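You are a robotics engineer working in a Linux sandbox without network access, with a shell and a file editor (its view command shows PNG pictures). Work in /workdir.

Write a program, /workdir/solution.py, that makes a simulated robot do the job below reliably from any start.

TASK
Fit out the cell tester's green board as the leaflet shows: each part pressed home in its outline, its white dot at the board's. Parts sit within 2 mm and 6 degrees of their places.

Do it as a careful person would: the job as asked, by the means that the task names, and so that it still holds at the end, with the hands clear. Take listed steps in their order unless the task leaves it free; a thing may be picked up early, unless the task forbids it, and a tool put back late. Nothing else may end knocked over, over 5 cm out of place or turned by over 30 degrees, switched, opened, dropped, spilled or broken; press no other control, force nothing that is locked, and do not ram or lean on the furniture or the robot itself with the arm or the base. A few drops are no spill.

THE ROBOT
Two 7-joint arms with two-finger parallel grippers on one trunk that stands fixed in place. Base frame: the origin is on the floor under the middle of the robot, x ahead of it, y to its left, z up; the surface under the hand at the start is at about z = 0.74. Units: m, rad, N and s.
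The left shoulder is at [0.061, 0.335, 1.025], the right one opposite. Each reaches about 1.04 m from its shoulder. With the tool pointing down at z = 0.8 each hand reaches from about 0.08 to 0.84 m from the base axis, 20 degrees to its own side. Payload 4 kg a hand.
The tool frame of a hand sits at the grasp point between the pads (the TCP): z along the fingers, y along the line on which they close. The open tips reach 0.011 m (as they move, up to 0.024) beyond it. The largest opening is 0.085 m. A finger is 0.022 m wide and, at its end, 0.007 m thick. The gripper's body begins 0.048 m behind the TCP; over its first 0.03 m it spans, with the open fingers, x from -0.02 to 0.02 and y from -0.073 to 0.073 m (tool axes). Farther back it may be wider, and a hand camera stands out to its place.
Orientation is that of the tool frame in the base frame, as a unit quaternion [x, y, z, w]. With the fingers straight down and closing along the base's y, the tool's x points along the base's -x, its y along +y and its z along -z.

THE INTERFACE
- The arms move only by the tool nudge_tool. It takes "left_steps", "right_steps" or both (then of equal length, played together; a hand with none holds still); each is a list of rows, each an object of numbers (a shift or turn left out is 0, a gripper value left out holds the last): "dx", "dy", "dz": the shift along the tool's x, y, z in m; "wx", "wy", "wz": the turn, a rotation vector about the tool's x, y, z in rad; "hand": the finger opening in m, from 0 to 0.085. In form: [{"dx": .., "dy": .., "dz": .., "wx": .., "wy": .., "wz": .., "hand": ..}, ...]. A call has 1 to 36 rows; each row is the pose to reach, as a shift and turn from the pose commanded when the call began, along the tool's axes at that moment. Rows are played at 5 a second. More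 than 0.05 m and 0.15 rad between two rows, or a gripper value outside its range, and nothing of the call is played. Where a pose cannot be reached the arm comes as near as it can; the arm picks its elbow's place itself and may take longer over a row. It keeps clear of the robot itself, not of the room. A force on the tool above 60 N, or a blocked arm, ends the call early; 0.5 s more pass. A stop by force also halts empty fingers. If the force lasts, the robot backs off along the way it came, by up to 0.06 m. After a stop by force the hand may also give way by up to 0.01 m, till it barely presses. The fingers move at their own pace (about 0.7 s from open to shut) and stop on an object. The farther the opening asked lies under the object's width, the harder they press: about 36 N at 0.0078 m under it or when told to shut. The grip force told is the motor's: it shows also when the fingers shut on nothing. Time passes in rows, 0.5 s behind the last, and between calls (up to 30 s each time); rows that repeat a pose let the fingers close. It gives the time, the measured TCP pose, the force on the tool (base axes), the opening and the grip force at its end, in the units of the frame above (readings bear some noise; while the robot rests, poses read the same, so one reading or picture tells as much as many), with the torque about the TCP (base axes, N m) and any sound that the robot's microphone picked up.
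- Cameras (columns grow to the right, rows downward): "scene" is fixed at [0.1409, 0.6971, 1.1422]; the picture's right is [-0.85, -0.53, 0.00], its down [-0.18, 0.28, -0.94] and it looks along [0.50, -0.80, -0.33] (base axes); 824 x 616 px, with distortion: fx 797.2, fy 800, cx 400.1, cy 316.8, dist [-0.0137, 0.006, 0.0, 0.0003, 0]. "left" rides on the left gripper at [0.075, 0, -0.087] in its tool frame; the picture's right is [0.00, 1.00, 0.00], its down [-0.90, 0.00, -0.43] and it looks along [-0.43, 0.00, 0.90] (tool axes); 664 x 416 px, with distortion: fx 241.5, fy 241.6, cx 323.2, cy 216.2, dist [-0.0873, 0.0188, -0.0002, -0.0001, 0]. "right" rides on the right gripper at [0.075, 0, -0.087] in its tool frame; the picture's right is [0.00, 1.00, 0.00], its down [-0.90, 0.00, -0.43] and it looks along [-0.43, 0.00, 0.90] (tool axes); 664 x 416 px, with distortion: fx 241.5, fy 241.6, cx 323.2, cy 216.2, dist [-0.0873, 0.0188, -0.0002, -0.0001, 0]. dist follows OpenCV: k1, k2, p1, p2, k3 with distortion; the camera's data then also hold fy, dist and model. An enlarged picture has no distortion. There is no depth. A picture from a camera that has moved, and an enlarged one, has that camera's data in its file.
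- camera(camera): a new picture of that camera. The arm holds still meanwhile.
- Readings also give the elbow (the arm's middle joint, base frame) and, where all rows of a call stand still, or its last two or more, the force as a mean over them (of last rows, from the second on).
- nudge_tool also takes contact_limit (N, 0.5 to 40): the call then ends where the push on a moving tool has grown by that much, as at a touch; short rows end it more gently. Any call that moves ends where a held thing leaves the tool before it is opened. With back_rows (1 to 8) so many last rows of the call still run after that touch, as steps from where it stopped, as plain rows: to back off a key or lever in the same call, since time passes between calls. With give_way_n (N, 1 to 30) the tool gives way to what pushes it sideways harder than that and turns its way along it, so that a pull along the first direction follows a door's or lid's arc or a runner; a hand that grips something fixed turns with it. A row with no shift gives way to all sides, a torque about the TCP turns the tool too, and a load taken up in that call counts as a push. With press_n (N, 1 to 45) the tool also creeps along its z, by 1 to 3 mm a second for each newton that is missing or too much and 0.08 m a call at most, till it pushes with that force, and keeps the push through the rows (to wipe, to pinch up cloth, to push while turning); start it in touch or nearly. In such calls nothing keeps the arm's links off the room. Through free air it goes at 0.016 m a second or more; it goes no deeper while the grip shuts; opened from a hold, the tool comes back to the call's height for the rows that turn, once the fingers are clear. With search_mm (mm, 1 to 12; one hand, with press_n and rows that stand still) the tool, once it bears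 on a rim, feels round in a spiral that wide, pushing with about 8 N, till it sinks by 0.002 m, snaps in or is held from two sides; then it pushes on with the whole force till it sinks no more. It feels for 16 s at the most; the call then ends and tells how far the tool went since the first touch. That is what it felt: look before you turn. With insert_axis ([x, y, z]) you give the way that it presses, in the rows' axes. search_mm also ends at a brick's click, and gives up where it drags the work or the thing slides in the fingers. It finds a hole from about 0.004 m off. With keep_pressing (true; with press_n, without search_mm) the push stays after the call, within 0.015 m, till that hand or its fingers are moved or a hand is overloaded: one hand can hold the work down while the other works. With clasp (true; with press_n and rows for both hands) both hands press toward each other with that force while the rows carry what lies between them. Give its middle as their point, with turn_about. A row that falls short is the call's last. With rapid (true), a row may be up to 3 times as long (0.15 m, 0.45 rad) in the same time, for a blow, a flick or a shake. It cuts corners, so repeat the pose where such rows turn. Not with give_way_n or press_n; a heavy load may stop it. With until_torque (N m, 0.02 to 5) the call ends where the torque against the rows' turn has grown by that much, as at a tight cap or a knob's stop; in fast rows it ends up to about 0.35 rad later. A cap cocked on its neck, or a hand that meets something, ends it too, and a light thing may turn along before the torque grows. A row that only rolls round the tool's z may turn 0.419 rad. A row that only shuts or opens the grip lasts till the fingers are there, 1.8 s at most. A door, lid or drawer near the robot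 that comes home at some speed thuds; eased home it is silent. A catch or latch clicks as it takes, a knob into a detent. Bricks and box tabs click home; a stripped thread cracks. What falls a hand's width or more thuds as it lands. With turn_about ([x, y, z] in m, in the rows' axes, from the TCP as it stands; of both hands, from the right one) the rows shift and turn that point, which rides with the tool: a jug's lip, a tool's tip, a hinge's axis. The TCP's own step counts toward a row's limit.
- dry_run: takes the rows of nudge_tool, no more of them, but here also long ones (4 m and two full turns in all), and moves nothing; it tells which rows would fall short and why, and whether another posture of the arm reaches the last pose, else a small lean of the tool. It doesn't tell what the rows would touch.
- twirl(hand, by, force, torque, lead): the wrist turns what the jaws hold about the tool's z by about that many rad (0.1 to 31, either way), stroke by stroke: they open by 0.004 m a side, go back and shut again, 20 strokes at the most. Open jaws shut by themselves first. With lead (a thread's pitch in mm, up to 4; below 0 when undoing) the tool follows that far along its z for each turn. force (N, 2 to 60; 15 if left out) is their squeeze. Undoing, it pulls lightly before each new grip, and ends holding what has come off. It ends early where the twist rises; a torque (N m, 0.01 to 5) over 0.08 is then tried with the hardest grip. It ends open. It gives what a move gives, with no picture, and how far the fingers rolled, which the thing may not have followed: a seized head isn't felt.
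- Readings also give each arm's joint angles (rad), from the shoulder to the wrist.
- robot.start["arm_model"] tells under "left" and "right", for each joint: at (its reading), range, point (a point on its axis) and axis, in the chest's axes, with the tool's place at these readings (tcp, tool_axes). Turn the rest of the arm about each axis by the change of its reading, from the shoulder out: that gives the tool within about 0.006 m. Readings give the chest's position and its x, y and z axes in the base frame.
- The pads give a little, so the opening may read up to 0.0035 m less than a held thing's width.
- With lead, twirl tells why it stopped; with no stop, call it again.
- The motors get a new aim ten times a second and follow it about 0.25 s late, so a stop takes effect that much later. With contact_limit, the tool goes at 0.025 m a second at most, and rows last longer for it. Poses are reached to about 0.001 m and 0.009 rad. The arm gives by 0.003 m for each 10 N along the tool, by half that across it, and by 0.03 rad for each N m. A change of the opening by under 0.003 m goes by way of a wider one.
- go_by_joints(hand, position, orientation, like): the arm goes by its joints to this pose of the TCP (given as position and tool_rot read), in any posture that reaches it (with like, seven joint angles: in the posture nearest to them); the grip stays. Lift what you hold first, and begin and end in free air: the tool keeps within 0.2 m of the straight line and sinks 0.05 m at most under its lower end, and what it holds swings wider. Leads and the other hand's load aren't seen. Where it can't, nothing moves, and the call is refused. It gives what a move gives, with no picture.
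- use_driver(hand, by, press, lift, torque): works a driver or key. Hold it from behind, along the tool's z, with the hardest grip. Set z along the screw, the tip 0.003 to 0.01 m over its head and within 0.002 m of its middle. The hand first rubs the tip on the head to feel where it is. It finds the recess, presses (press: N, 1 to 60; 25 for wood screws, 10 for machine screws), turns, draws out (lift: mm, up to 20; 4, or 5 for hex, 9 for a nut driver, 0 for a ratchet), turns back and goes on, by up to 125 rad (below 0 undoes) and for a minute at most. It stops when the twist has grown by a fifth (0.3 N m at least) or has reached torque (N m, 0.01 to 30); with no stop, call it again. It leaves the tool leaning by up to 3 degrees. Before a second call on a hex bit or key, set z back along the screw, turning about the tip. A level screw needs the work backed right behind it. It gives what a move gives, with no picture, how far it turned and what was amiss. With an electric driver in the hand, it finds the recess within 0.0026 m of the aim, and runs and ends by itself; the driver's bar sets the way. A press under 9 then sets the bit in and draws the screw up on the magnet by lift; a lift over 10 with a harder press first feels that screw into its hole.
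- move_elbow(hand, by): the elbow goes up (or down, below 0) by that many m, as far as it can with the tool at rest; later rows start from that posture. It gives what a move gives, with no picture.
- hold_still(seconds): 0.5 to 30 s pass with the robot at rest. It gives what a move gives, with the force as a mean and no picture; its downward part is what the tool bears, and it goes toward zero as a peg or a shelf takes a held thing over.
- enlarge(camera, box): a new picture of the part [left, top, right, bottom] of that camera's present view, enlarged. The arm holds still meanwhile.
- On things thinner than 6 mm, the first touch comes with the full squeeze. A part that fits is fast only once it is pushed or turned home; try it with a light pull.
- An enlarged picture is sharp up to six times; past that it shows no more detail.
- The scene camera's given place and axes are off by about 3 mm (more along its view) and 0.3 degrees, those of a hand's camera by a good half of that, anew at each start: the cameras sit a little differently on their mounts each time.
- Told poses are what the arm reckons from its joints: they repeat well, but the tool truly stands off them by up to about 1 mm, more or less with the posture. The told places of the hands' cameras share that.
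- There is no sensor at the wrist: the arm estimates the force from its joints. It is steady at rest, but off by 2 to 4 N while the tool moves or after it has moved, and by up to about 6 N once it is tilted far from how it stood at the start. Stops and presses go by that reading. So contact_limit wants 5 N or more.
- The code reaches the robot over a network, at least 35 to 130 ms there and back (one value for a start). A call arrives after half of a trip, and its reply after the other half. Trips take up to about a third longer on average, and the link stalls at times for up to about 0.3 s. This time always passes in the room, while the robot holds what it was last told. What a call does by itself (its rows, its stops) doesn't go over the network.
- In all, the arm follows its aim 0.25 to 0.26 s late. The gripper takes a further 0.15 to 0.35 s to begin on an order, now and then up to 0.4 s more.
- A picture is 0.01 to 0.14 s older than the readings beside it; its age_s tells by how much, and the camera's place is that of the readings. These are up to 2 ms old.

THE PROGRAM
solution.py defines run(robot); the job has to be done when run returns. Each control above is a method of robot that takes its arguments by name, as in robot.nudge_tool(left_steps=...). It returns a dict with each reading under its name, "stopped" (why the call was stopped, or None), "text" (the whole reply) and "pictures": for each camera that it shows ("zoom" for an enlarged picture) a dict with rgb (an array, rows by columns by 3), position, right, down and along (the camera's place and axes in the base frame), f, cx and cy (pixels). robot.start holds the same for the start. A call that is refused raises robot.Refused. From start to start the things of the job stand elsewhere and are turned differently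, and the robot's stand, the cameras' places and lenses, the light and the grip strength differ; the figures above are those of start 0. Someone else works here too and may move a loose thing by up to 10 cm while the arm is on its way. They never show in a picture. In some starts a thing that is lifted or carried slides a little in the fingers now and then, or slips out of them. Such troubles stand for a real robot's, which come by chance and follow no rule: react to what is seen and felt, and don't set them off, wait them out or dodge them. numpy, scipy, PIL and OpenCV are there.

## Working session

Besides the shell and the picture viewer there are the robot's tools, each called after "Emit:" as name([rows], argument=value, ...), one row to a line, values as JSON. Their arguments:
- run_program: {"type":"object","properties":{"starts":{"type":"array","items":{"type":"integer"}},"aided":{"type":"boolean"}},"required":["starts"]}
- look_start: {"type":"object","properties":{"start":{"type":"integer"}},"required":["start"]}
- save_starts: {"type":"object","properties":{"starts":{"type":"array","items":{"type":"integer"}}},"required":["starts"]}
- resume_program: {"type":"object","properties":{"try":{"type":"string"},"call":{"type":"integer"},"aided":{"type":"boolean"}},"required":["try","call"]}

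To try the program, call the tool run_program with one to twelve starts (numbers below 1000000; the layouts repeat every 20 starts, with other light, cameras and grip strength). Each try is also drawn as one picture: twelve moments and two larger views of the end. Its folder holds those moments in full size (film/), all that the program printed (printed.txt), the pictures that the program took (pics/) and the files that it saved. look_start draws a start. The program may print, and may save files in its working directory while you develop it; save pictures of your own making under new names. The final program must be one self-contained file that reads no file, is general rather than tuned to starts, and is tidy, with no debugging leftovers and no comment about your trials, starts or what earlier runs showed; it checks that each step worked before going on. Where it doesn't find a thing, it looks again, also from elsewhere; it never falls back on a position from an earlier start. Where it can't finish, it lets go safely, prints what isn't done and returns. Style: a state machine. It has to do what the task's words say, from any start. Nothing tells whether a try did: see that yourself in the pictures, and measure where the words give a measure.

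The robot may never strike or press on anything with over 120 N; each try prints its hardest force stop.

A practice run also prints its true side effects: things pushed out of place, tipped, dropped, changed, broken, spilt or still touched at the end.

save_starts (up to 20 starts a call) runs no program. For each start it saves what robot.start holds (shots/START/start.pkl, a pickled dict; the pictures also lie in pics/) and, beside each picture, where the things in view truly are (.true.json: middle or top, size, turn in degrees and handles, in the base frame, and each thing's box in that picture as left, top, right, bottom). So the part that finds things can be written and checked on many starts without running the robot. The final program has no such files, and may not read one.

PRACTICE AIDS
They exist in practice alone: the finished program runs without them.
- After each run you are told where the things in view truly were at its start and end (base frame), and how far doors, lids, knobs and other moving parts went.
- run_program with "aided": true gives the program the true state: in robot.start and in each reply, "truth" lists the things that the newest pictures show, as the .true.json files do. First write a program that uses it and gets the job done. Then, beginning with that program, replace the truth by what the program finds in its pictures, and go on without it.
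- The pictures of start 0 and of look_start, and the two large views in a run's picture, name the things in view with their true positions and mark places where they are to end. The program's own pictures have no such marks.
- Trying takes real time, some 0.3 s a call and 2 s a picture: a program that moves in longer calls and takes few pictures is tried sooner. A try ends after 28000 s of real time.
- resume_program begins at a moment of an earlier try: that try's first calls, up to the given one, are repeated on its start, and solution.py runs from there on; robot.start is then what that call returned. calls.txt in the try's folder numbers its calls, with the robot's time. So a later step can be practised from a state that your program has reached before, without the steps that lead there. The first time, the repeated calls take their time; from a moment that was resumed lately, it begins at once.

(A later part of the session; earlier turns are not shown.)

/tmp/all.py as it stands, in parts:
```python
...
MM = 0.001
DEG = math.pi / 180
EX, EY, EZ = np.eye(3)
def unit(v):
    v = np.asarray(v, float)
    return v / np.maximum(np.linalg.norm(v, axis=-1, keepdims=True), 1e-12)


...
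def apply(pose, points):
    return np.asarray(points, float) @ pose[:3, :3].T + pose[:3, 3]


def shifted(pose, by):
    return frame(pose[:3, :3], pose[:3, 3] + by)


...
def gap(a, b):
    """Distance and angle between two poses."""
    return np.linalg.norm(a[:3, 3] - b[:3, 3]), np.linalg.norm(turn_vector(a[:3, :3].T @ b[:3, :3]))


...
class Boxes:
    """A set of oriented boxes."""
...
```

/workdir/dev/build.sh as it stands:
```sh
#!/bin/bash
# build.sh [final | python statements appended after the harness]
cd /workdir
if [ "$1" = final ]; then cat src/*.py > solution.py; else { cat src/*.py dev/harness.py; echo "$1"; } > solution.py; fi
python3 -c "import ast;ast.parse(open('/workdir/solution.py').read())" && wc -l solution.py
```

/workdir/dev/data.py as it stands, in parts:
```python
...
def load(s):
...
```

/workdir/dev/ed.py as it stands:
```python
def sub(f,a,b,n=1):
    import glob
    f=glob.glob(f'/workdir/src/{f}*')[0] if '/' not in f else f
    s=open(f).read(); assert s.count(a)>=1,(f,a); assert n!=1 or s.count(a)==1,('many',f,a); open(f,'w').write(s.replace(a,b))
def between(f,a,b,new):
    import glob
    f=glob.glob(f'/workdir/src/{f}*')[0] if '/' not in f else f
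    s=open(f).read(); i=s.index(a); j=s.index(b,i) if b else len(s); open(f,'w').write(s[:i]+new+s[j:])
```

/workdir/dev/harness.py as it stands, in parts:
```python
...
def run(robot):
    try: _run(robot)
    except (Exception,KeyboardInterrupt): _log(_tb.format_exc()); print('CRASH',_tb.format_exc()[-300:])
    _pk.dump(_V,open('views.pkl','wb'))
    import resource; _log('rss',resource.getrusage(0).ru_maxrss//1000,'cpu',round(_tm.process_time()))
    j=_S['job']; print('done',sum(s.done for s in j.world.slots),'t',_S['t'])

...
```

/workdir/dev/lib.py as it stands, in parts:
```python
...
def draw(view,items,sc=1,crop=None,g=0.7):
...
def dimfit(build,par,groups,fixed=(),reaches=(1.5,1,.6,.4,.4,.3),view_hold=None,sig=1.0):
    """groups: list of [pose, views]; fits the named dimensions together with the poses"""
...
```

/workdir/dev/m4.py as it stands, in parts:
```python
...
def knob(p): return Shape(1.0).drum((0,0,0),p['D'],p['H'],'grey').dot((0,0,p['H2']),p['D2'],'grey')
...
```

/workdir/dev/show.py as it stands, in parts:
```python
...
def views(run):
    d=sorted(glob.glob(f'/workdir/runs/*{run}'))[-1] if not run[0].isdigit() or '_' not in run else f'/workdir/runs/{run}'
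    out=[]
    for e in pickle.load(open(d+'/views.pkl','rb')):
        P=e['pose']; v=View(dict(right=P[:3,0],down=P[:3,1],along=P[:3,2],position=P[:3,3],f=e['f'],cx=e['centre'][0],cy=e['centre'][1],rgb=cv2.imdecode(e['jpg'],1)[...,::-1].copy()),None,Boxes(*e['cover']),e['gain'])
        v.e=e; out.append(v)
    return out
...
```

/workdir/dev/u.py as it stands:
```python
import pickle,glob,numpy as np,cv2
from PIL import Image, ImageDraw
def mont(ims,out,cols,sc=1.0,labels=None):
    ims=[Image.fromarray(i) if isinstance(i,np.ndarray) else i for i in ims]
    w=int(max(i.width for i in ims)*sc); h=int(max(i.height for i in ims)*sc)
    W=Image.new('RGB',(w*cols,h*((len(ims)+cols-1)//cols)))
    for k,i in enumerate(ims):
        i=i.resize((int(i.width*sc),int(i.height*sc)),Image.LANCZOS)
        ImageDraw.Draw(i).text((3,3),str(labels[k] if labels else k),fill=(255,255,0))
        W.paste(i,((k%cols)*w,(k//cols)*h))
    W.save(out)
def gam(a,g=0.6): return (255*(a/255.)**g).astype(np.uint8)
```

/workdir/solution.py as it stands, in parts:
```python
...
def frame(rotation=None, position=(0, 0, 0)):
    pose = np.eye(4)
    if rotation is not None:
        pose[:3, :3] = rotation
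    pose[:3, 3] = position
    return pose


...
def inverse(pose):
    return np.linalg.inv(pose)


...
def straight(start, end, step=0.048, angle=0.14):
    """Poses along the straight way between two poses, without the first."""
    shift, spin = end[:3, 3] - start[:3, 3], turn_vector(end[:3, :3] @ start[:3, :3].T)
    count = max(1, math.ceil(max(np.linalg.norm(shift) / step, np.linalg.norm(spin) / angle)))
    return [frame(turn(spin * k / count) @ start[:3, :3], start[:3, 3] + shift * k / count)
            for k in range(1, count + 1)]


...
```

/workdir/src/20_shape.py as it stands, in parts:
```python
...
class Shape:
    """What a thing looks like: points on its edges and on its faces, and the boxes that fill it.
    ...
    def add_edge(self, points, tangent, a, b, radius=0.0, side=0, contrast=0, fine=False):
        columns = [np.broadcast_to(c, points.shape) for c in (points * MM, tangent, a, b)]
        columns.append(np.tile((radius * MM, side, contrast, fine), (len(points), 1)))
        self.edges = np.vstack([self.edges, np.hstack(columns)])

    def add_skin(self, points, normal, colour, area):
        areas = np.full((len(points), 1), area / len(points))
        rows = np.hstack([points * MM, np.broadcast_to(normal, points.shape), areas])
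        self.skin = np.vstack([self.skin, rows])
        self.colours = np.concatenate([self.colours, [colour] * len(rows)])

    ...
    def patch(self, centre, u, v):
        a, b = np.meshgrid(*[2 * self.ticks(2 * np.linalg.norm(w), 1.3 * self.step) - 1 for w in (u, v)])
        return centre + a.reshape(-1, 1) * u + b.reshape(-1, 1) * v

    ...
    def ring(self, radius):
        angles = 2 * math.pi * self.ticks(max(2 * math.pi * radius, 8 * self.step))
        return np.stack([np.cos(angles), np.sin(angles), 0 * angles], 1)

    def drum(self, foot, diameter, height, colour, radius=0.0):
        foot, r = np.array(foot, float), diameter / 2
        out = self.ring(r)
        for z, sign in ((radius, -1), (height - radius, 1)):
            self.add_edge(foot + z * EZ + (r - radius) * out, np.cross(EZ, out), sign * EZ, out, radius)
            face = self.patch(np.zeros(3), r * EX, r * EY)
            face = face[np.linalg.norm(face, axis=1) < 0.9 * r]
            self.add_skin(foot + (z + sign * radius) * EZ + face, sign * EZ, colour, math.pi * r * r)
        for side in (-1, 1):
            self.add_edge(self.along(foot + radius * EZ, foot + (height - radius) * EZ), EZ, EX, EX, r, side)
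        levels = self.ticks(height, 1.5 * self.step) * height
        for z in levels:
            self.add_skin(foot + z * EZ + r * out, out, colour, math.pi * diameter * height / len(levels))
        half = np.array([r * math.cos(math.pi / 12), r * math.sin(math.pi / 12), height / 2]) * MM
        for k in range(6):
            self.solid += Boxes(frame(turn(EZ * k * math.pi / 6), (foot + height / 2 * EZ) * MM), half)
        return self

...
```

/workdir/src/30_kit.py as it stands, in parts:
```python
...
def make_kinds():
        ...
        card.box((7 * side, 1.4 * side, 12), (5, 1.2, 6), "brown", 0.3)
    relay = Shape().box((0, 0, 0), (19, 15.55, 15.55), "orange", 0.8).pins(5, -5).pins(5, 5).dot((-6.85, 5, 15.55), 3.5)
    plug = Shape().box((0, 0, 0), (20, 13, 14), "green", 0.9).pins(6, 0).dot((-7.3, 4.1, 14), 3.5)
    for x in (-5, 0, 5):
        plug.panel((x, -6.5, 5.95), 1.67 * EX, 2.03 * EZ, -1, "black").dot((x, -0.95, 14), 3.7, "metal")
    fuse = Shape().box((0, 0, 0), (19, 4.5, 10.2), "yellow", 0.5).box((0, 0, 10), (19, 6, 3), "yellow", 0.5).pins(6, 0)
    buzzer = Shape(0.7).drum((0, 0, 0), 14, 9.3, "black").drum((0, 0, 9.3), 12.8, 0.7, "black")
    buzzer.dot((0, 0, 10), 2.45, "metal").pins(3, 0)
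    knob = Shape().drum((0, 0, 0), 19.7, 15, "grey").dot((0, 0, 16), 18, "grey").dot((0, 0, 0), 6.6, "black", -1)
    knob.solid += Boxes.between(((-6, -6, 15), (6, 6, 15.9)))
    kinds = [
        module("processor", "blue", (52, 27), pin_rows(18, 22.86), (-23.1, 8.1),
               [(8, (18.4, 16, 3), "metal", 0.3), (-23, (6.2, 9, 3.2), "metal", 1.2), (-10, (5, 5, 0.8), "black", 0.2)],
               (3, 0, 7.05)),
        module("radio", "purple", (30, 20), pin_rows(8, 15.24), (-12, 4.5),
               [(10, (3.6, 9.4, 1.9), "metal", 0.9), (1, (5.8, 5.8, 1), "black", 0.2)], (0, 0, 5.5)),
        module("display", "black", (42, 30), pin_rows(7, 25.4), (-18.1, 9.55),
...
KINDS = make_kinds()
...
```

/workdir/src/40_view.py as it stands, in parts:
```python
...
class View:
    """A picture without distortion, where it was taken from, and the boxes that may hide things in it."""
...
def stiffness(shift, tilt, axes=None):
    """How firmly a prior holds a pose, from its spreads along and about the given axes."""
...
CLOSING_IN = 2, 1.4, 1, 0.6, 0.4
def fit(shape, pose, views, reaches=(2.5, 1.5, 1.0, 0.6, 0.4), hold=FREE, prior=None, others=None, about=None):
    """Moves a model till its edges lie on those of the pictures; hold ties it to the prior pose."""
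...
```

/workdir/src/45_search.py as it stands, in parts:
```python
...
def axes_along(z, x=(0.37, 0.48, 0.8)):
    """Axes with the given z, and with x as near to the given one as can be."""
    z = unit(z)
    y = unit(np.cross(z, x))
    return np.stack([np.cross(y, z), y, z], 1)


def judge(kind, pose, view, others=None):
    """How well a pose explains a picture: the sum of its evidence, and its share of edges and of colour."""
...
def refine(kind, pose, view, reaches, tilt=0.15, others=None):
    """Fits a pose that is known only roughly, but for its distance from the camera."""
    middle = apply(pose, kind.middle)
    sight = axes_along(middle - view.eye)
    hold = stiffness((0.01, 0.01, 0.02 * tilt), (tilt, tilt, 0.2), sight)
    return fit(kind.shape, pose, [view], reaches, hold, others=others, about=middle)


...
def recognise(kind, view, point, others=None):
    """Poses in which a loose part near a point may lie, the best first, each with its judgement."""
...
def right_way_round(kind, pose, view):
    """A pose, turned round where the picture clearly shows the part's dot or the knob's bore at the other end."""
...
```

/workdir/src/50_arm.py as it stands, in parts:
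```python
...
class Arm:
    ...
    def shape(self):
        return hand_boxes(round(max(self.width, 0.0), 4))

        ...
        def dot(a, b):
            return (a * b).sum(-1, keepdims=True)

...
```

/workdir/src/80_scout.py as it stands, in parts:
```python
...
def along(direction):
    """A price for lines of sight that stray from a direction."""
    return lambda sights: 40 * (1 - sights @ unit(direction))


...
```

View /workdir/v/s.png

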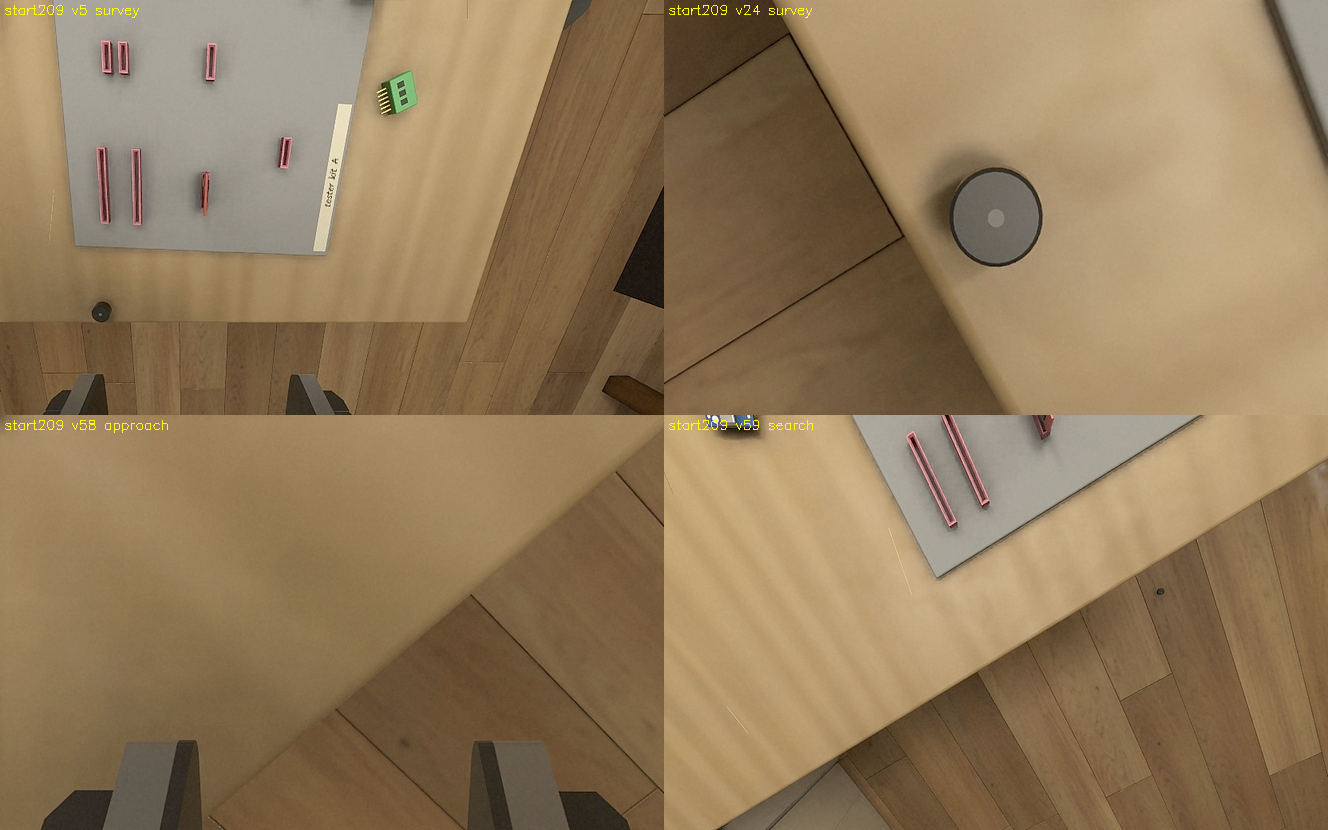

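View /workdir/runs/028_start209/film.png

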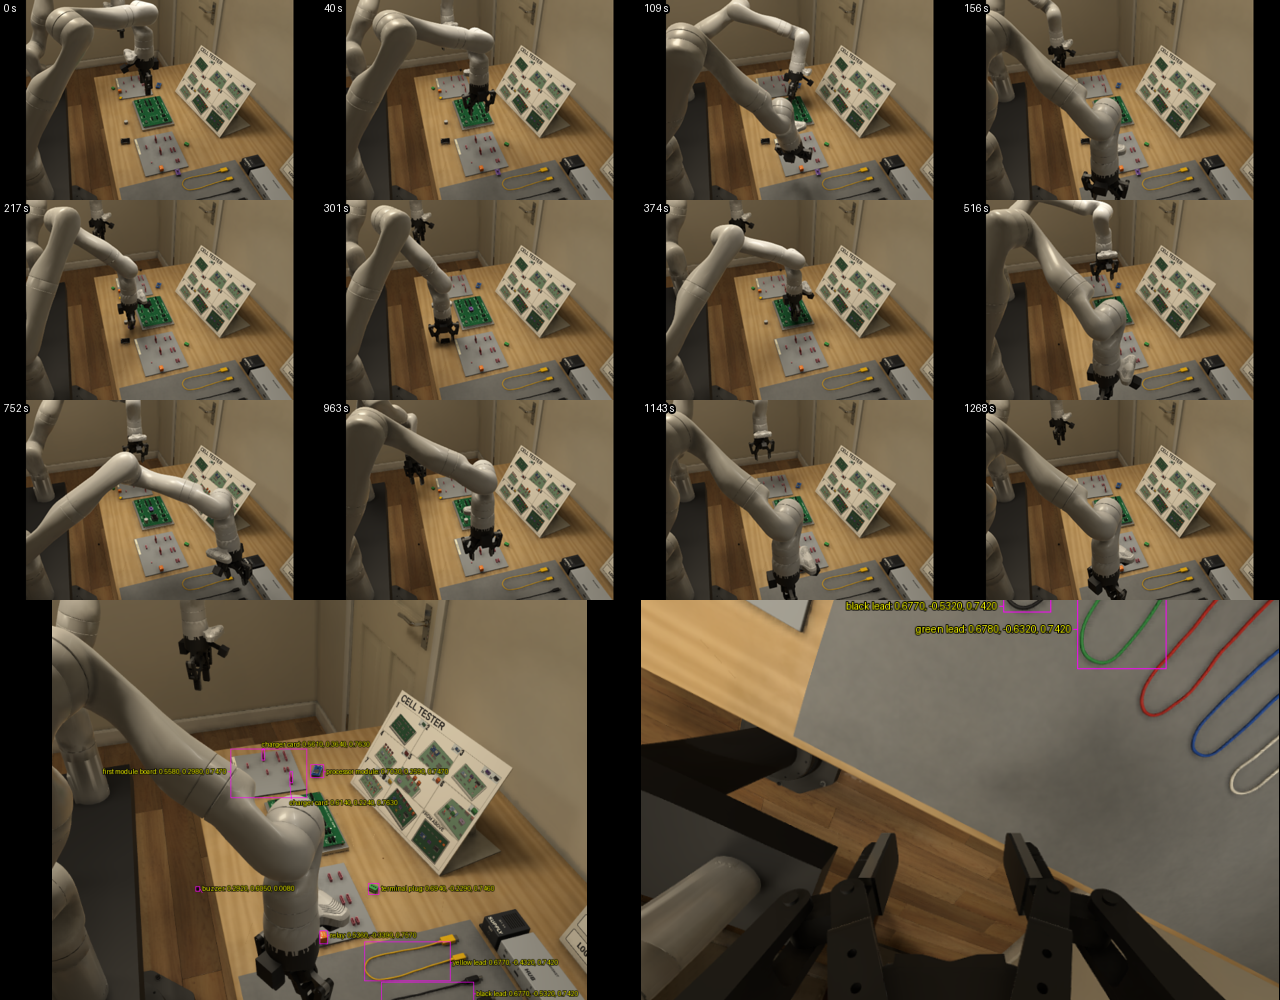

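```bash
cd /workdir/runs/028_start209; python3 - <<'EOF'
import cv2,numpy as np,pickle,glob
fs=sorted(glob.glob('film/*.png')); im=cv2.imread(fs[0]); print(im.shape)
h,w=im.shape[:2]
c=[cv2.resize(cv2.imread(f)[int(.25*h):int(.47*h),int(.25*w):int(.55*w)],None,fx=2,fy=2,interpolation=cv2.INTER_CUBIC) for f in fs[:9]]
for i,f in zip(c,fs): cv2.putText(i,f[5:],(4,14),0,0.5,(0,255,255),1)
cv2.imwrite('/workdir/v/s.png',np.vstack([np.hstack(c[k:k+3]) for k in(0,3,6)]))
V=pickle.load(open('views.pkl','rb'))
print([(n,round(v['t'])) for n,v in enumerate(V[:59]) if any('buzzer' in t['name'] for t in v['truth'] or [])])
EOF
```

```text
(400, 640, 3)
[(0, 19), (1, 19), (2, 19), (3, 24), (4, 24), (5, 29), (6, 29), (7, 35), (8, 35), (9, 35), (10, 40), (11, 40), (12, 44), (13, 44), (14, 76), (15, 98), (16, 103), (17, 109), (18, 119), (19, 125), (20, 131), (21, 142), (22, 149), (23, 156), (24, 163), (25, 173), (26, 180), (27, 185), (28, 191), (29, 207), (30, 234), (31, 250), (32, 257), (33, 257), (34, 279), (35, 279), (36, 287), (37, 313), (38, 329), (39, 333), (40, 338), (41, 338), (42, 353), (43, 357), (44, 357), (45, 382), (46, 382), (47, 398), (48, 413), (49, 428), (50, 432), (51, 447), (52, 447), (53, 463), (54, 469), (55, 469), (56, 490), (57, 490), (58, 500)]
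```

View /workdir/v/s.png

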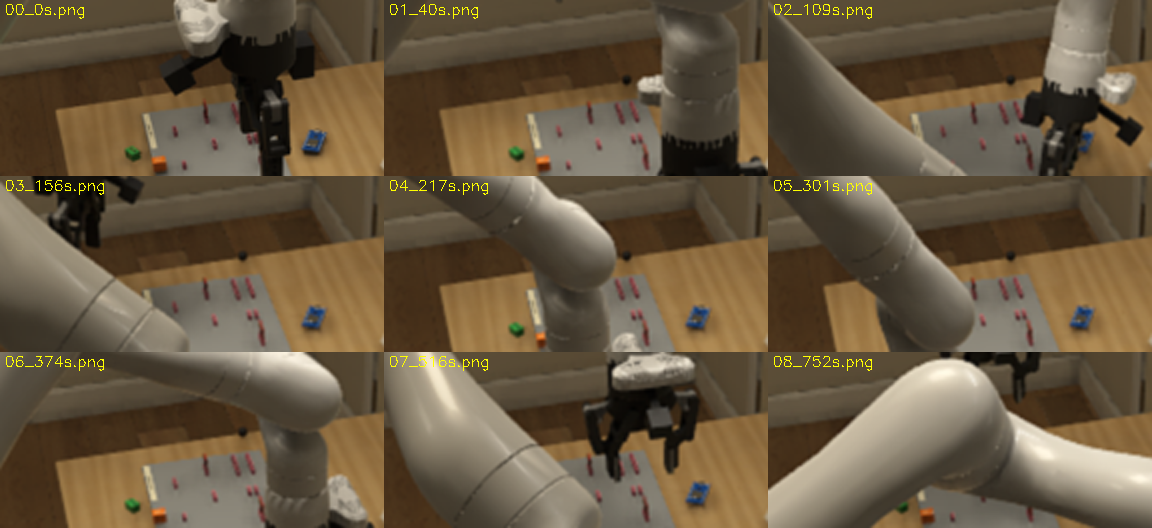

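```bash
cd /workdir; dev/build.sh final; cat >> solution.py <<'EOF'


def run(robot):
    link = type("L", (), {})()
    link.readings = dict(robot.start)
    def pose(r): return frame(Rotation.from_quat(r["left_tool_rot"]).as_matrix(), r["left_position"])
    P = pose(robot.start)
    print(P[:3, 3])
    goal = frame(P[:3, :3], (0.640, 0.455, 0.743 + 0.05 + 0.022))
    mid = frame(P[:3, :3], (0.640, 0.455, 0.86))
    aim = P
    for Q in straight(P, mid, 0.03) + straight(mid, goal, 0.025):
        d = (inverse(aim) @ Q)[:3, 3]
        r = robot.nudge_tool(left_steps=[dict(dx=d[0], dy=d[1], dz=d[2])]); aim = Q
        heard = r["text"].partition("heard")[2][:30]
        r = robot.camera(camera="left")
        print(r["t"], np.round(r["left_position"], 3), heard, [(t["centre"], t["tilt"]) for t in r["truth"] if "buzzer" in t["name"]])
    for _ in range(3):
        robot.hold_still(seconds=1.0); r = robot.camera(camera="left")
        print(r["t"], [(t["centre"], t["tilt"]) for t in r["truth"] if "buzzer" in t["name"]])
EOF
```

```text
2829 solution.py
```

Emit:
resume_program(try="028_start209", call=356, aided=true)

```text
start 209: the program crashed; ended at 495 s after 2 calls; force stops 0; side effects: none; picture: runs/029_start209/film.png
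truly, at the start (base frame, m): processor module middle [0.703, 0.259, 0.747], turned -120.0 degrees; relay middle [0.468, 0.25, 0.757], turned 179.0 degrees; charger card middle [0.614, 0.224, 0.763], turned -92.0 degrees; charger card middle [0.561, 0.364, 0.763], turned -92.0 degrees; terminal plug middle [0.44, 0.307, 0.746], turned 115.0 degrees; fuse middle [0.465, 0.198, 0.748], turned -123.0 degrees; buzzer middle [0.641, 0.455, 0.748], turned 53.0 degrees; display module middle [0.424, -0.133, 0.746], turned -9.0 degrees; radio module middle [0.599, -0.368, 0.746], turned 85.0 degrees; relay middle [0.536, -0.339, 0.757], turned 91.0 degrees; charger card middle [0.56, -0.174, 0.763], turned -90.0 degrees; charger card middle [0.56, -0.248, 0.763], turned -90.0 degrees; terminal plug middle [0.694, -0.229, 0.746], turned 129.0 degrees; knurled knob middle [0.453, -0.007, 0.748], turned 39.0 degrees; second module board middle [0.56, -0.24, 0.747], turned -90.0 degrees; green main board middle [0.6, 0.03, 0.759], turned -90.0 degrees
truly, at the end (base frame, m): processor module middle [0.703, 0.259, 0.747], turned -120.0 degrees; relay middle [0.468, 0.25, 0.757], turned 179.0 degrees; charger card middle [0.561, 0.364, 0.763], turned -92.0 degrees; terminal plug middle [0.44, 0.307, 0.746], turned 115.0 degrees; fuse middle [0.465, 0.198, 0.748], turned -123.0 degrees; buzzer middle [0.641, 0.455, 0.748], turned 53.0 degrees; display module middle [0.594, -0.036, 0.77], turned -90.0 degrees; radio module middle [0.594, 0.03, 0.771], turned -90.0 degrees; relay middle [0.536, -0.339, 0.757], turned 91.0 degrees; charger card middle [0.56, -0.174, 0.763], turned -90.0 degrees; charger card middle [0.56, -0.248, 0.763], turned -90.0 degrees; terminal plug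 middle [0.694, -0.229, 0.746], turned 129.0 degrees; knurled knob middle [0.546, -0.054, 0.778], turned -59.0 degrees; green main board middle [0.6, 0.03, 0.759], turned -90.0 degrees; second module board middle [0.56, -0.24, 0.747], turned -90.0 degrees; first module board middle [0.558, 0.298, 0.747], turned -92.0 degrees
[0.4209 0.5605 0.9426]
Traceback (most recent call last):
  File "solution.py", line 2846, in run
    print(r["t"], np.round(r["left_position"], 3), heard, [(t["centre"], t["tilt"]) for t in r["truth"] if "buzzer" in t["name"]])
          ~^^^^^
KeyError: 't'
```

```bash
cd /workdir; python3 - <<'EOF'
s=open('solution.py').read()
s=s.replace('''        r = robot.camera(camera="left")
        print(r["t"], np.round(r["left_position"], 3), heard, [(t["centre"], t["tilt"]) for t in r["truth"] if''','''        c = robot.camera(camera="left")
        print(r["t"], np.round(r["left_position"], 3), heard, [(t["centre"], t["tilt"]) for t in c["truth"] if''')
s=s.replace('''print(r["t"], [(t["centre"]''','''print([(t["centre"]''')
open('solution.py','w').write(s)
EOF
```

```text
(no output)
```

Emit:
resume_program(try="028_start209", call=356, aided=true)

```text
start 209: the program ran to its end; ended at 510 s after 28 calls; force stops 0; side effects: ct buzzer0 on the floor; picture: runs/030_start209/film.png
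truly, at the start (base frame, m): processor module middle [0.703, 0.259, 0.747], turned -120.0 degrees; relay middle [0.468, 0.25, 0.757], turned 179.0 degrees; charger card middle [0.614, 0.224, 0.763], turned -92.0 degrees; charger card middle [0.561, 0.364, 0.763], turned -92.0 degrees; terminal plug middle [0.44, 0.307, 0.746], turned 115.0 degrees; fuse middle [0.465, 0.198, 0.748], turned -123.0 degrees; buzzer middle [0.641, 0.455, 0.748], turned 53.0 degrees; display module middle [0.424, -0.133, 0.746], turned -9.0 degrees; radio module middle [0.599, -0.368, 0.746], turned 85.0 degrees; relay middle [0.536, -0.339, 0.757], turned 91.0 degrees; charger card middle [0.56, -0.174, 0.763], turned -90.0 degrees; charger card middle [0.56, -0.248, 0.763], turned -90.0 degrees; terminal plug middle [0.694, -0.229, 0.746], turned 129.0 degrees; knurled knob middle [0.453, -0.007, 0.748], turned 39.0 degrees; second module board middle [0.56, -0.24, 0.747], turned -90.0 degrees; green main board middle [0.6, 0.03, 0.759], turned -90.0 degrees
truly, at the end (base frame, m): processor module middle [0.703, 0.259, 0.747], turned -120.0 degrees; relay middle [0.468, 0.25, 0.757], turned 179.0 degrees; charger card middle [0.561, 0.364, 0.763], turned -92.0 degrees; terminal plug middle [0.44, 0.307, 0.746], turned 115.0 degrees; fuse middle [0.465, 0.198, 0.748], turned -123.0 degrees; buzzer middle [0.292, 0.605, 0.008], turned -167.0 degrees; display module middle [0.594, -0.036, 0.77], turned -90.0 degrees; radio module middle [0.594, 0.03, 0.771], turned -90.0 degrees; relay middle [0.536, -0.339, 0.757], turned 91.0 degrees; charger card middle [0.56, -0.174, 0.763], turned -90.0 degrees; charger card middle [0.56, -0.248, 0.763], turned -90.0 degrees; terminal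 plug middle [0.694, -0.229, 0.746], turned 129.0 degrees; knurled knob middle [0.546, -0.054, 0.778], turned -59.0 degrees; green main board middle [0.6, 0.03, 0.759], turned -90.0 degrees; first module board middle [0.558, 0.298, 0.747], turned -92.0 degrees; second module board middle [0.56, -0.24, 0.747], turned -90.0 degrees
[0.4209 0.5605 0.9426]
495.1 [0.445 0.548 0.934]  [([0.641, 0.455, 0.748], 0)]
496.0 [0.47  0.536 0.924]  [([0.641, 0.455, 0.748], 0)]
496.9 [0.494 0.525 0.915]  [([0.641, 0.455, 0.748], 0)]
497.9 [0.518 0.513 0.906]  [([0.641, 0.455, 0.748], 0)]
498.8 [0.543 0.502 0.897]  [([0.641, 0.455, 0.748], 0)]
499.7 [0.567 0.489 0.888]  [([0.641, 0.455, 0.748], 0)]
500.7 [0.592 0.478 0.878]  [([0.641, 0.455, 0.748], 0)]
501.6 [0.615 0.466 0.869]  [([0.641, 0.455, 0.748], 0)]
502.5 [0.64  0.454 0.861]  [([0.641, 0.455, 0.748], 0)]
503.4 [0.64  0.454 0.838]  [([0.641, 0.455, 0.748], 0)]
504.4 [0.64  0.454 0.816]  [([0.592, 0.465, 0.747], 91)]
[([0.292, 0.605, 0.008], 178)]
[([0.292, 0.605, 0.008], 180)]
[([0.292, 0.605, 0.008], 180)]
```

```bash
cd /workdir/dev; python3 show.py 028_start208 53,54,55,60 -c 2
```

```text
(no output)
```

View /workdir/v/s.png

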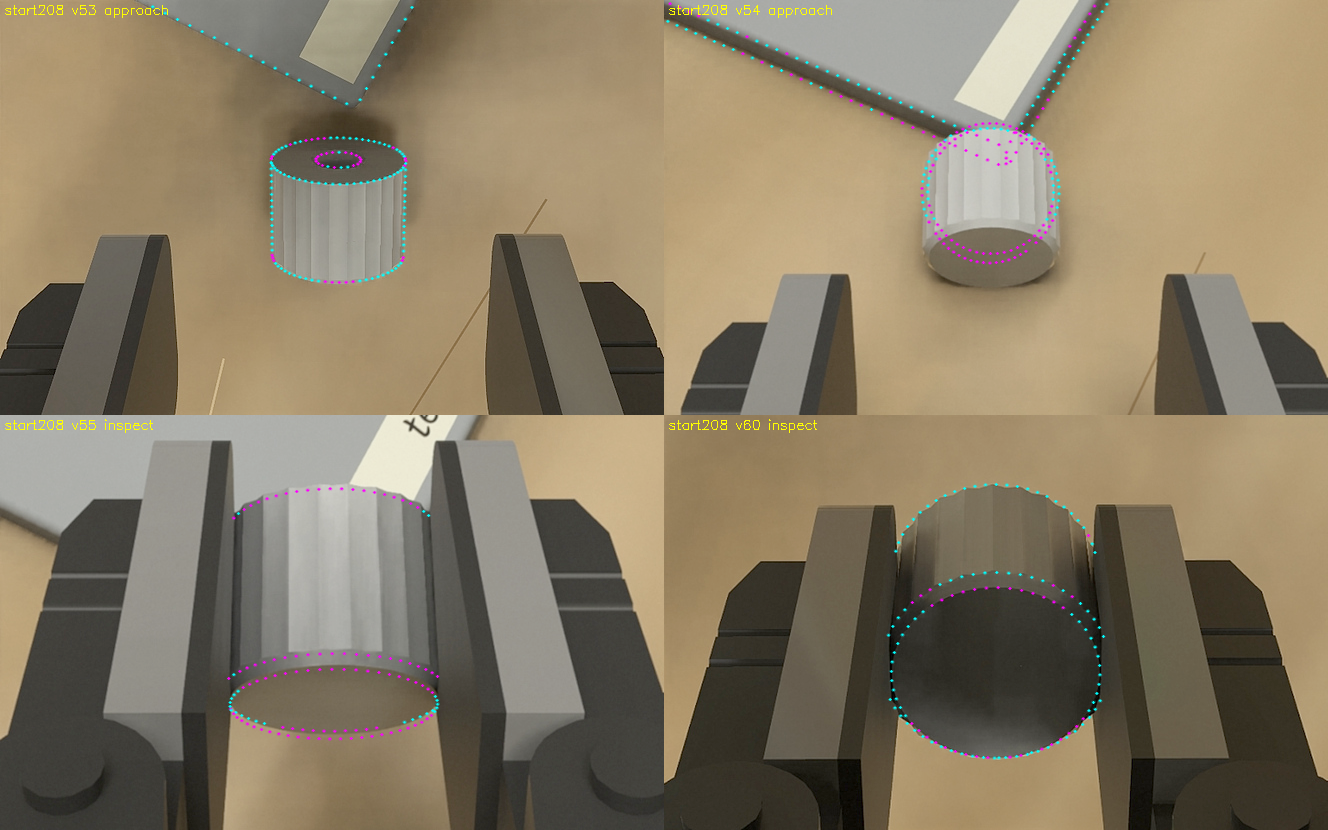

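```bash
cd /workdir/dev; cat > t15.py <<'EOF'
from show import *
V=views('028_start208'); v=V[55]; kind=KINDS['knob']; prior=v.e['items'][0][1]; tool=v.e['tool']
print('flip',right_way_round(kind,prior,v) is not prior)
middle=apply(prior,kind.middle); y,sight=tool[:3,1],unit(middle-v.eye); axes=axes_along(sight,y)
firm = stiffness((0.0005, 0.002, 0.0003), (0.008, 0.02, 0.02), axes)
loose = stiffness((0.0005, 0.003, 0.002), (0.15, 0.02, 0.02), axes)
ims=[]
for hold in (firm,loose):
  for s in (-1.5,0,1.5):
    P=fit(kind.shape,shifted(prior,s*MM*axes[:,1]),[v],CLOSING_IN,hold,about=middle); print(np.round(judge(kind,P,v),2),(inverse(prior)@P)[:3,3]*1e3,gap(P,prior)[1]/DEG)
    ims.append(draw(v,[(kind.shape,P)],1.5,(500,480)))
cv2.imwrite('/workdir/v/s.png',np.vstack([np.hstack(ims[:3]),np.hstack(ims[3:])])[...,::-1])
EOF
python3 t15.py; grep -h -A2 -E 'INSPECT knob|ALIGN knob|HAND_OVER knob' ../runs/02[6-8]*/log.txt | grep -o 'hold.* e 0...' | sed 's/.* e //' | sort | tr '\n' ' '
```

```text
flip False
[3.67 0.36 0.88] [ 0.16 -0.   -0.21] 0.3552002019648262
[3.71 0.36 0.88] [ 0.16 -0.   -0.19] 0.3812945988632472
[-17.59   0.21   0.87] [-0.13  0.29  0.28] 0.9644345235684214
[26.    0.51  0.87] [1.22 0.05 0.5 ] 1.734638716607564
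[25.57  0.51  0.87] [1.22 0.04 0.51] 1.7345319525795557
[-2.51  0.31  0.88] [4.21 0.33 1.69] 3.098067988617418
0.46 0.47 0.49 0.50 0.51 0.52 0.54 0.54 0.55 0.55 0.55 0.55 0.56 0.56 0.56 0.56 0.57 0.57 0.57 0.58 0.58 0.58 0.58 0.58 0.59 0.59 0.60 0.60 0.60 0.61 0.63 0.63 0.64 0.64 0.64 0.64 0.66 0.67 0.68 0.68 0.69 0.70 0.71 0.71 0.71 0.72 0.75 
```

View /workdir/v/s.png

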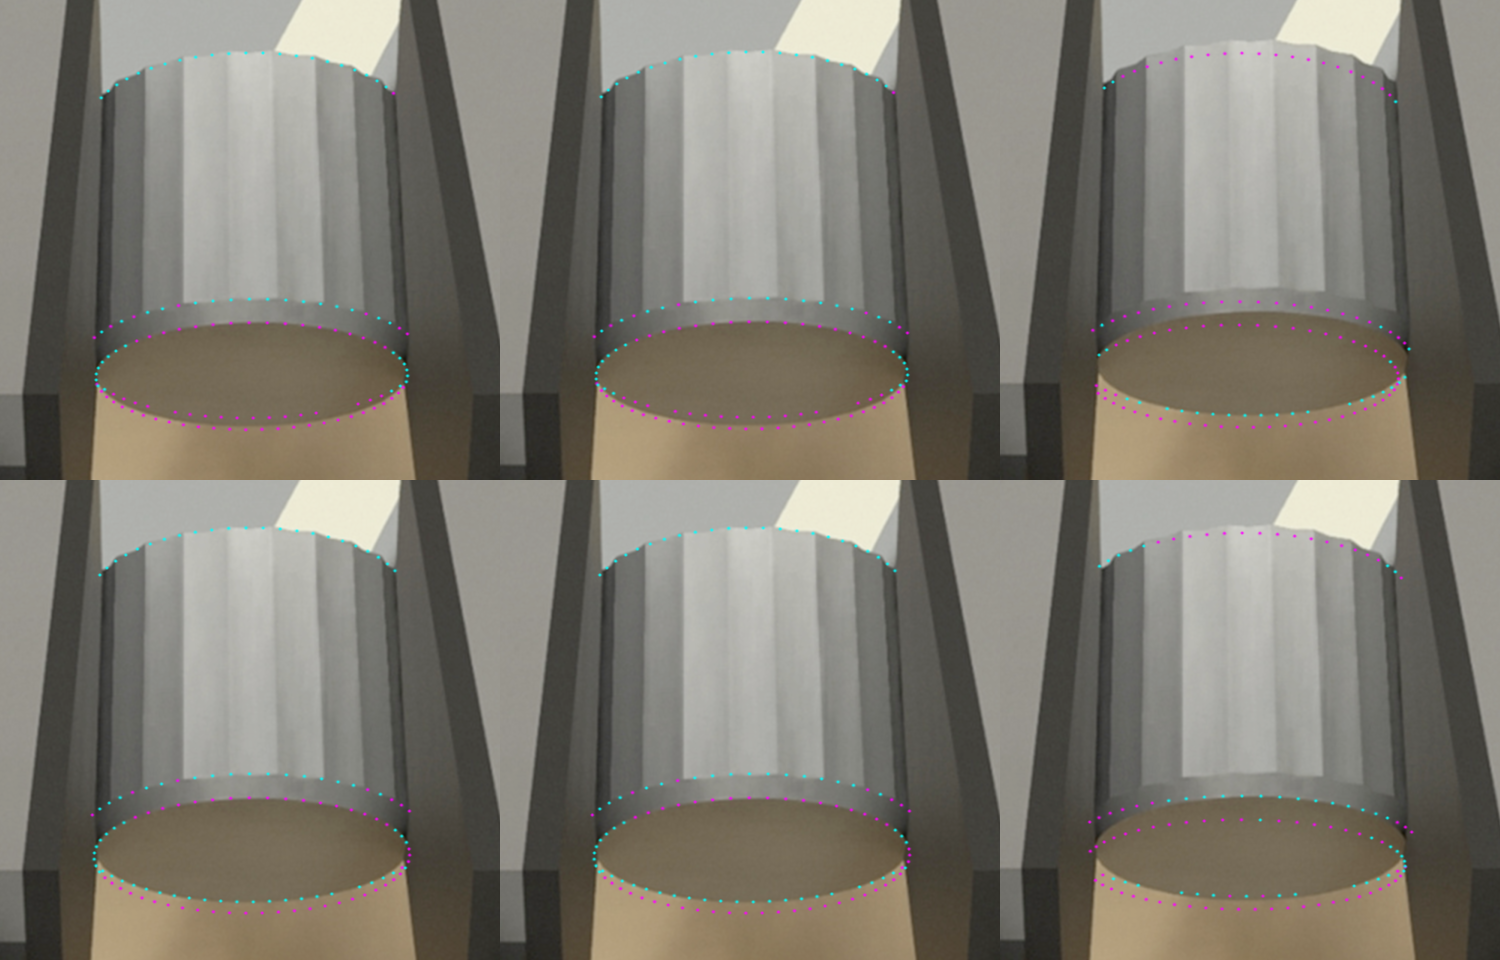

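```bash
cd /workdir/dev; cat > t16.py <<'EOF'
"""collects the views that show the knob"""
from lib import *
C=[]
for run in sys.argv[1].split(','):
    E=pickle.load(open(f'/workdir/runs/{run}/views.pkl','rb'))
    for n,e in enumerate(E):
        P=[P for k,P in e['items'] if k=='knob']
        if P:
            t=[t for t in e['truth'] or [] if 'knob' in t['name']]
            C.append(dict(run=run,n=n,P=P[-1],t=t[0] if t else None,e={k:x for k,x in e.items() if k!='truth'}))
pickle.dump(C,open('/workdir/v/knob.pkl','wb')); print(len(C),collections.Counter(c['e']['state'] for c in C))
EOF
python3 t16.py $(ls -d ../runs/02[678]_* | xargs -n1 basename | tr '\n' ',' | sed 's/,$//')
cat > t17.py <<'EOF'
from lib import *
def mk(e):
    P=e['pose']; return View(dict(right=P[:3,0],down=P[:3,1],along=P[:3,2],position=P[:3,3],f=e['f'],cx=e['centre'][0],cy=e['centre'][1],rgb=cv2.imdecode(e['jpg'],1)[...,::-1].copy()),None,Boxes(*e['cover']),e['gain'])
C=pickle.load(open('/workdir/v/knob.pkl','rb')); kind=KINDS['knob']
def true(c): return c['t'] is not None and np.linalg.norm(apply(c['P'],kind.middle)-c['t']['centre'])<0.006
if __name__=='__main__':
    R=collections.defaultdict(list)
    for c in C:
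        v=mk(c['e']); P=refine(kind,c['P'],v,(1,0.6,0.4),0.05); ev,e,col=judge(kind,P,v)
        R[('hand' if c['e']['state'] in('inspect','align','hand_over') else 'seat' if c['e']['state'] in('verify','check') else 'table')+('' if true(c) else '-false')].append(e)
    for k,x in R.items(): print(k,len(x),np.percentile(x,[0,10,50,90,100]))
EOF
python3 t17.py
cat > /tmp/e8.py <<'EOF'
from ed import *
between('20_','    def drum(','        levels = self.ticks','''    def drum(self, foot, diameter, height, colour, bevel=None):
        """A cylinder on its foot's middle. A bevel of some width and height may crown it."""
        foot, r, (inset, rise) = np.array(foot, float), diameter / 2, bevel or (0, 0)
        out = self.ring(r)
        crown = unit(rise * out + inset * EZ) if bevel else EZ
        rims = (0, r, -EZ, out), (height, r, crown, out), (height + rise, r - inset, EZ, crown)
        for z, radius, a, b in rims[:3 if bevel else 2]:
            self.add_edge(foot + z * EZ + radius * out, np.cross(EZ, out), a, b)
        face = self.patch(np.zeros(3), r * EX, r * EY)
        for z, normal in ((0, -EZ), (height + rise, EZ)):
            self.add_skin(foot + z * EZ + face[np.linalg.norm(face, axis=1) < 0.9 * r], normal, colour, math.pi * r * r)
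        for side in (-1, 1):
            self.add_edge(self.along(foot, foot + height * EZ), EZ, EX, EX, r, side)
''')
sub('30_','''Shape().drum((0, 0, 0), 19.7, 15, "grey").dot((0, 0, 16), 18, "grey").dot((0, 0, 0), 6.6, "black", -1)''','''Shape().drum((0, 0, 0), 19.7, 15, "grey", (0.85, 1.0)).dot((0, 0, 0), 6.6, "black", -1)''')
EOF
PYTHONPATH=$PYTHONPATH:/workdir/dev python3 /tmp/e8.py; python3 t17.py
cat > t18.py <<'EOF'
from t17 import *
def build(p):
    s=Shape().drum((0,0,0),p['d'],p['h'],'grey',(p['i'],p['r'])).dot((0,0,0),p['b'],'black',-1); return s
G=[]
for c in C:
    if true(c) and c['e']['state'] in('inspect','align','hand_over','approach'):
        v=mk(c['e']); G.append([c['P'],[v],stiffness((0.003,0.003,0.001),0.05,axes_along(c['P'][:3,3]-v.eye)),c['P']])
print(len(G)); dimfit(build,dict(d=19.7,h=15,i=0.85,r=1.0,b=6.6),G[:70],reaches=(1,.6,.4,.4))
EOF
python3 t18.py
```

```text
148 Counter({'approach': 31, 'inspect': 30, 'survey': 21, 'align': 20, 'verify': 20, 'check': 18, 'search': 6, 'hand_over': 2})
table 55 [0.28 0.63 0.72 0.92 0.94]
hand 52 [0.44 0.49 0.59 0.7  0.76]
seat 38 [0.   0.73 0.83 0.85 0.88]
table-false 3 [0.72 0.73 0.74 0.75 0.75]
table 55 [0.3  0.63 0.72 0.92 0.94]
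hand 52 [0.64 0.7  0.76 0.79 0.83]
seat 38 [0.   0.74 0.83 0.85 0.88]
table-false 3 [0.64 0.64 0.65 0.67 0.68]
82
d=19.65 h=14.92 i=0.82 r=1.11 b=7.07?  rms 0.07
```

```bash
cd /workdir/dev; sed -i 's/19.7, 15, "grey", (0.85, 1.0))/19.7, 14.9, "grey", (0.85, 1.1))/' ../src/30_kit.py; cat > t19.py <<'EOF'
from t17 import *
bad=[];n=0
for c in C:
    st=c['e']['state']; v=mk(c['e'])
    if st in('verify','check'):
        e=judge(kind,refine(kind,c['P'],v,(1,0.6,0.4),0.05),v)[1]
        if e<0.6: print(c['run'],c['n'],st,e)
    if st in('survey','approach','search') and true(c):
        n+=1; b=recognise(kind,v,apply(c['P'],kind.middle))[0]; tl=math.degrees(math.acos(np.clip(b.pose[2,2],-1,1)))
        if abs(tl-c['t']['tilt'])>12 or b.edges<0.55: print(c['run'],c['n'],st,f'e {b.edges:.2f} ev {b.evidence:.0f} tilt {tl:.0f} true',c['t']['tilt'])
print(n)
EOF
timeout 500 python3 t19.py
```

```text
026_start111 210 check 0.0
028_start215 98 check 0.0
55
```

```bash
cd /workdir && ls && ls src dev && cat dev/build.sh && sed -n 55,70p src/75_pilot.py && wc -l src/*
```

```text
dev
pics
runs
shots
solution.py
src
start0
v
dev:
acc.py
base.py
build.sh
data.py
e1.py
e2.py
e3.py
e4.py
e5.py
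e6.py
ed.py
end.py
harness.py
lib.py
m1.py
m2.py
m3.py
m4.py
m5.py
m6.py
mont.py
show.py
sum.py
t1.py
t10.py
t11.py
t12.py
t13.py
t14.py
t15.py
t16.py
t17.py
t18.py
t19.py
t2.py
t3.py
t4.py
t5.py
t6.py
t7.py
t8.py
t9.py
track.py
u.py
unused.py

src:
00_head.py
10_geometry.py
20_shape.py
30_kit.py
40_view.py
45_search.py
47_spot.py
50_arm.py
60_world.py
70_plan.py
75_pilot.py
80_scout.py
90_job.py
#!/bin/bash
# build.sh [final | python statements appended after the harness]
cd /workdir
if [ "$1" = final ]; then cat src/*.py > solution.py; else { cat src/*.py dev/harness.py; echo "$1"; } > solution.py; fi
python3 -c "import ast;ast.parse(open('/workdir/solution.py').read())" && wc -l solution.py
        if len(rows) > 2 or arm.body.room(rows, self.world.obstacles() + self.tall_things(arm)).min() < 0.004:
            ways = (through([arm.aim, way[0], *way, way[-1], goal]) for way in self.ways(arm, goal)[:5])
            rows = next((rows for rows in ways if arm.would_reach(rows)), None)
            if rows is None:
                return False
        if not arm.play(rows, opening):
            emptied = arm.load and arm.width < 0.002
            raise Trouble(f"the {arm.load.kind.name} has left the hand" if emptied else f"the {arm.name} arm was held up")
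        return True

    def parking(self, arm, yaw):
        return frame(tool_axes(yaw), (0.42, arm.side * 0.56, self.world.level + 0.2))

    def park(self, arm):
        """Takes an arm to its own side, out of the other's way; tells whether it got there."""
        if np.linalg.norm(arm.pose[:3, 3] - self.parking(arm, 0)[:3, 3]) < 0.03:
    13 src/00_head.py
   150 src/10_geometry.py
   152 src/20_shape.py
   160 src/30_kit.py
   193 src/40_view.py
   237 src/45_search.py
   166 src/47_spot.py
   305 src/50_arm.py
   165 src/60_world.py
   403 src/70_plan.py
   146 src/75_pilot.py
   302 src/80_scout.py
   440 src/90_job.py
  2832 total
```

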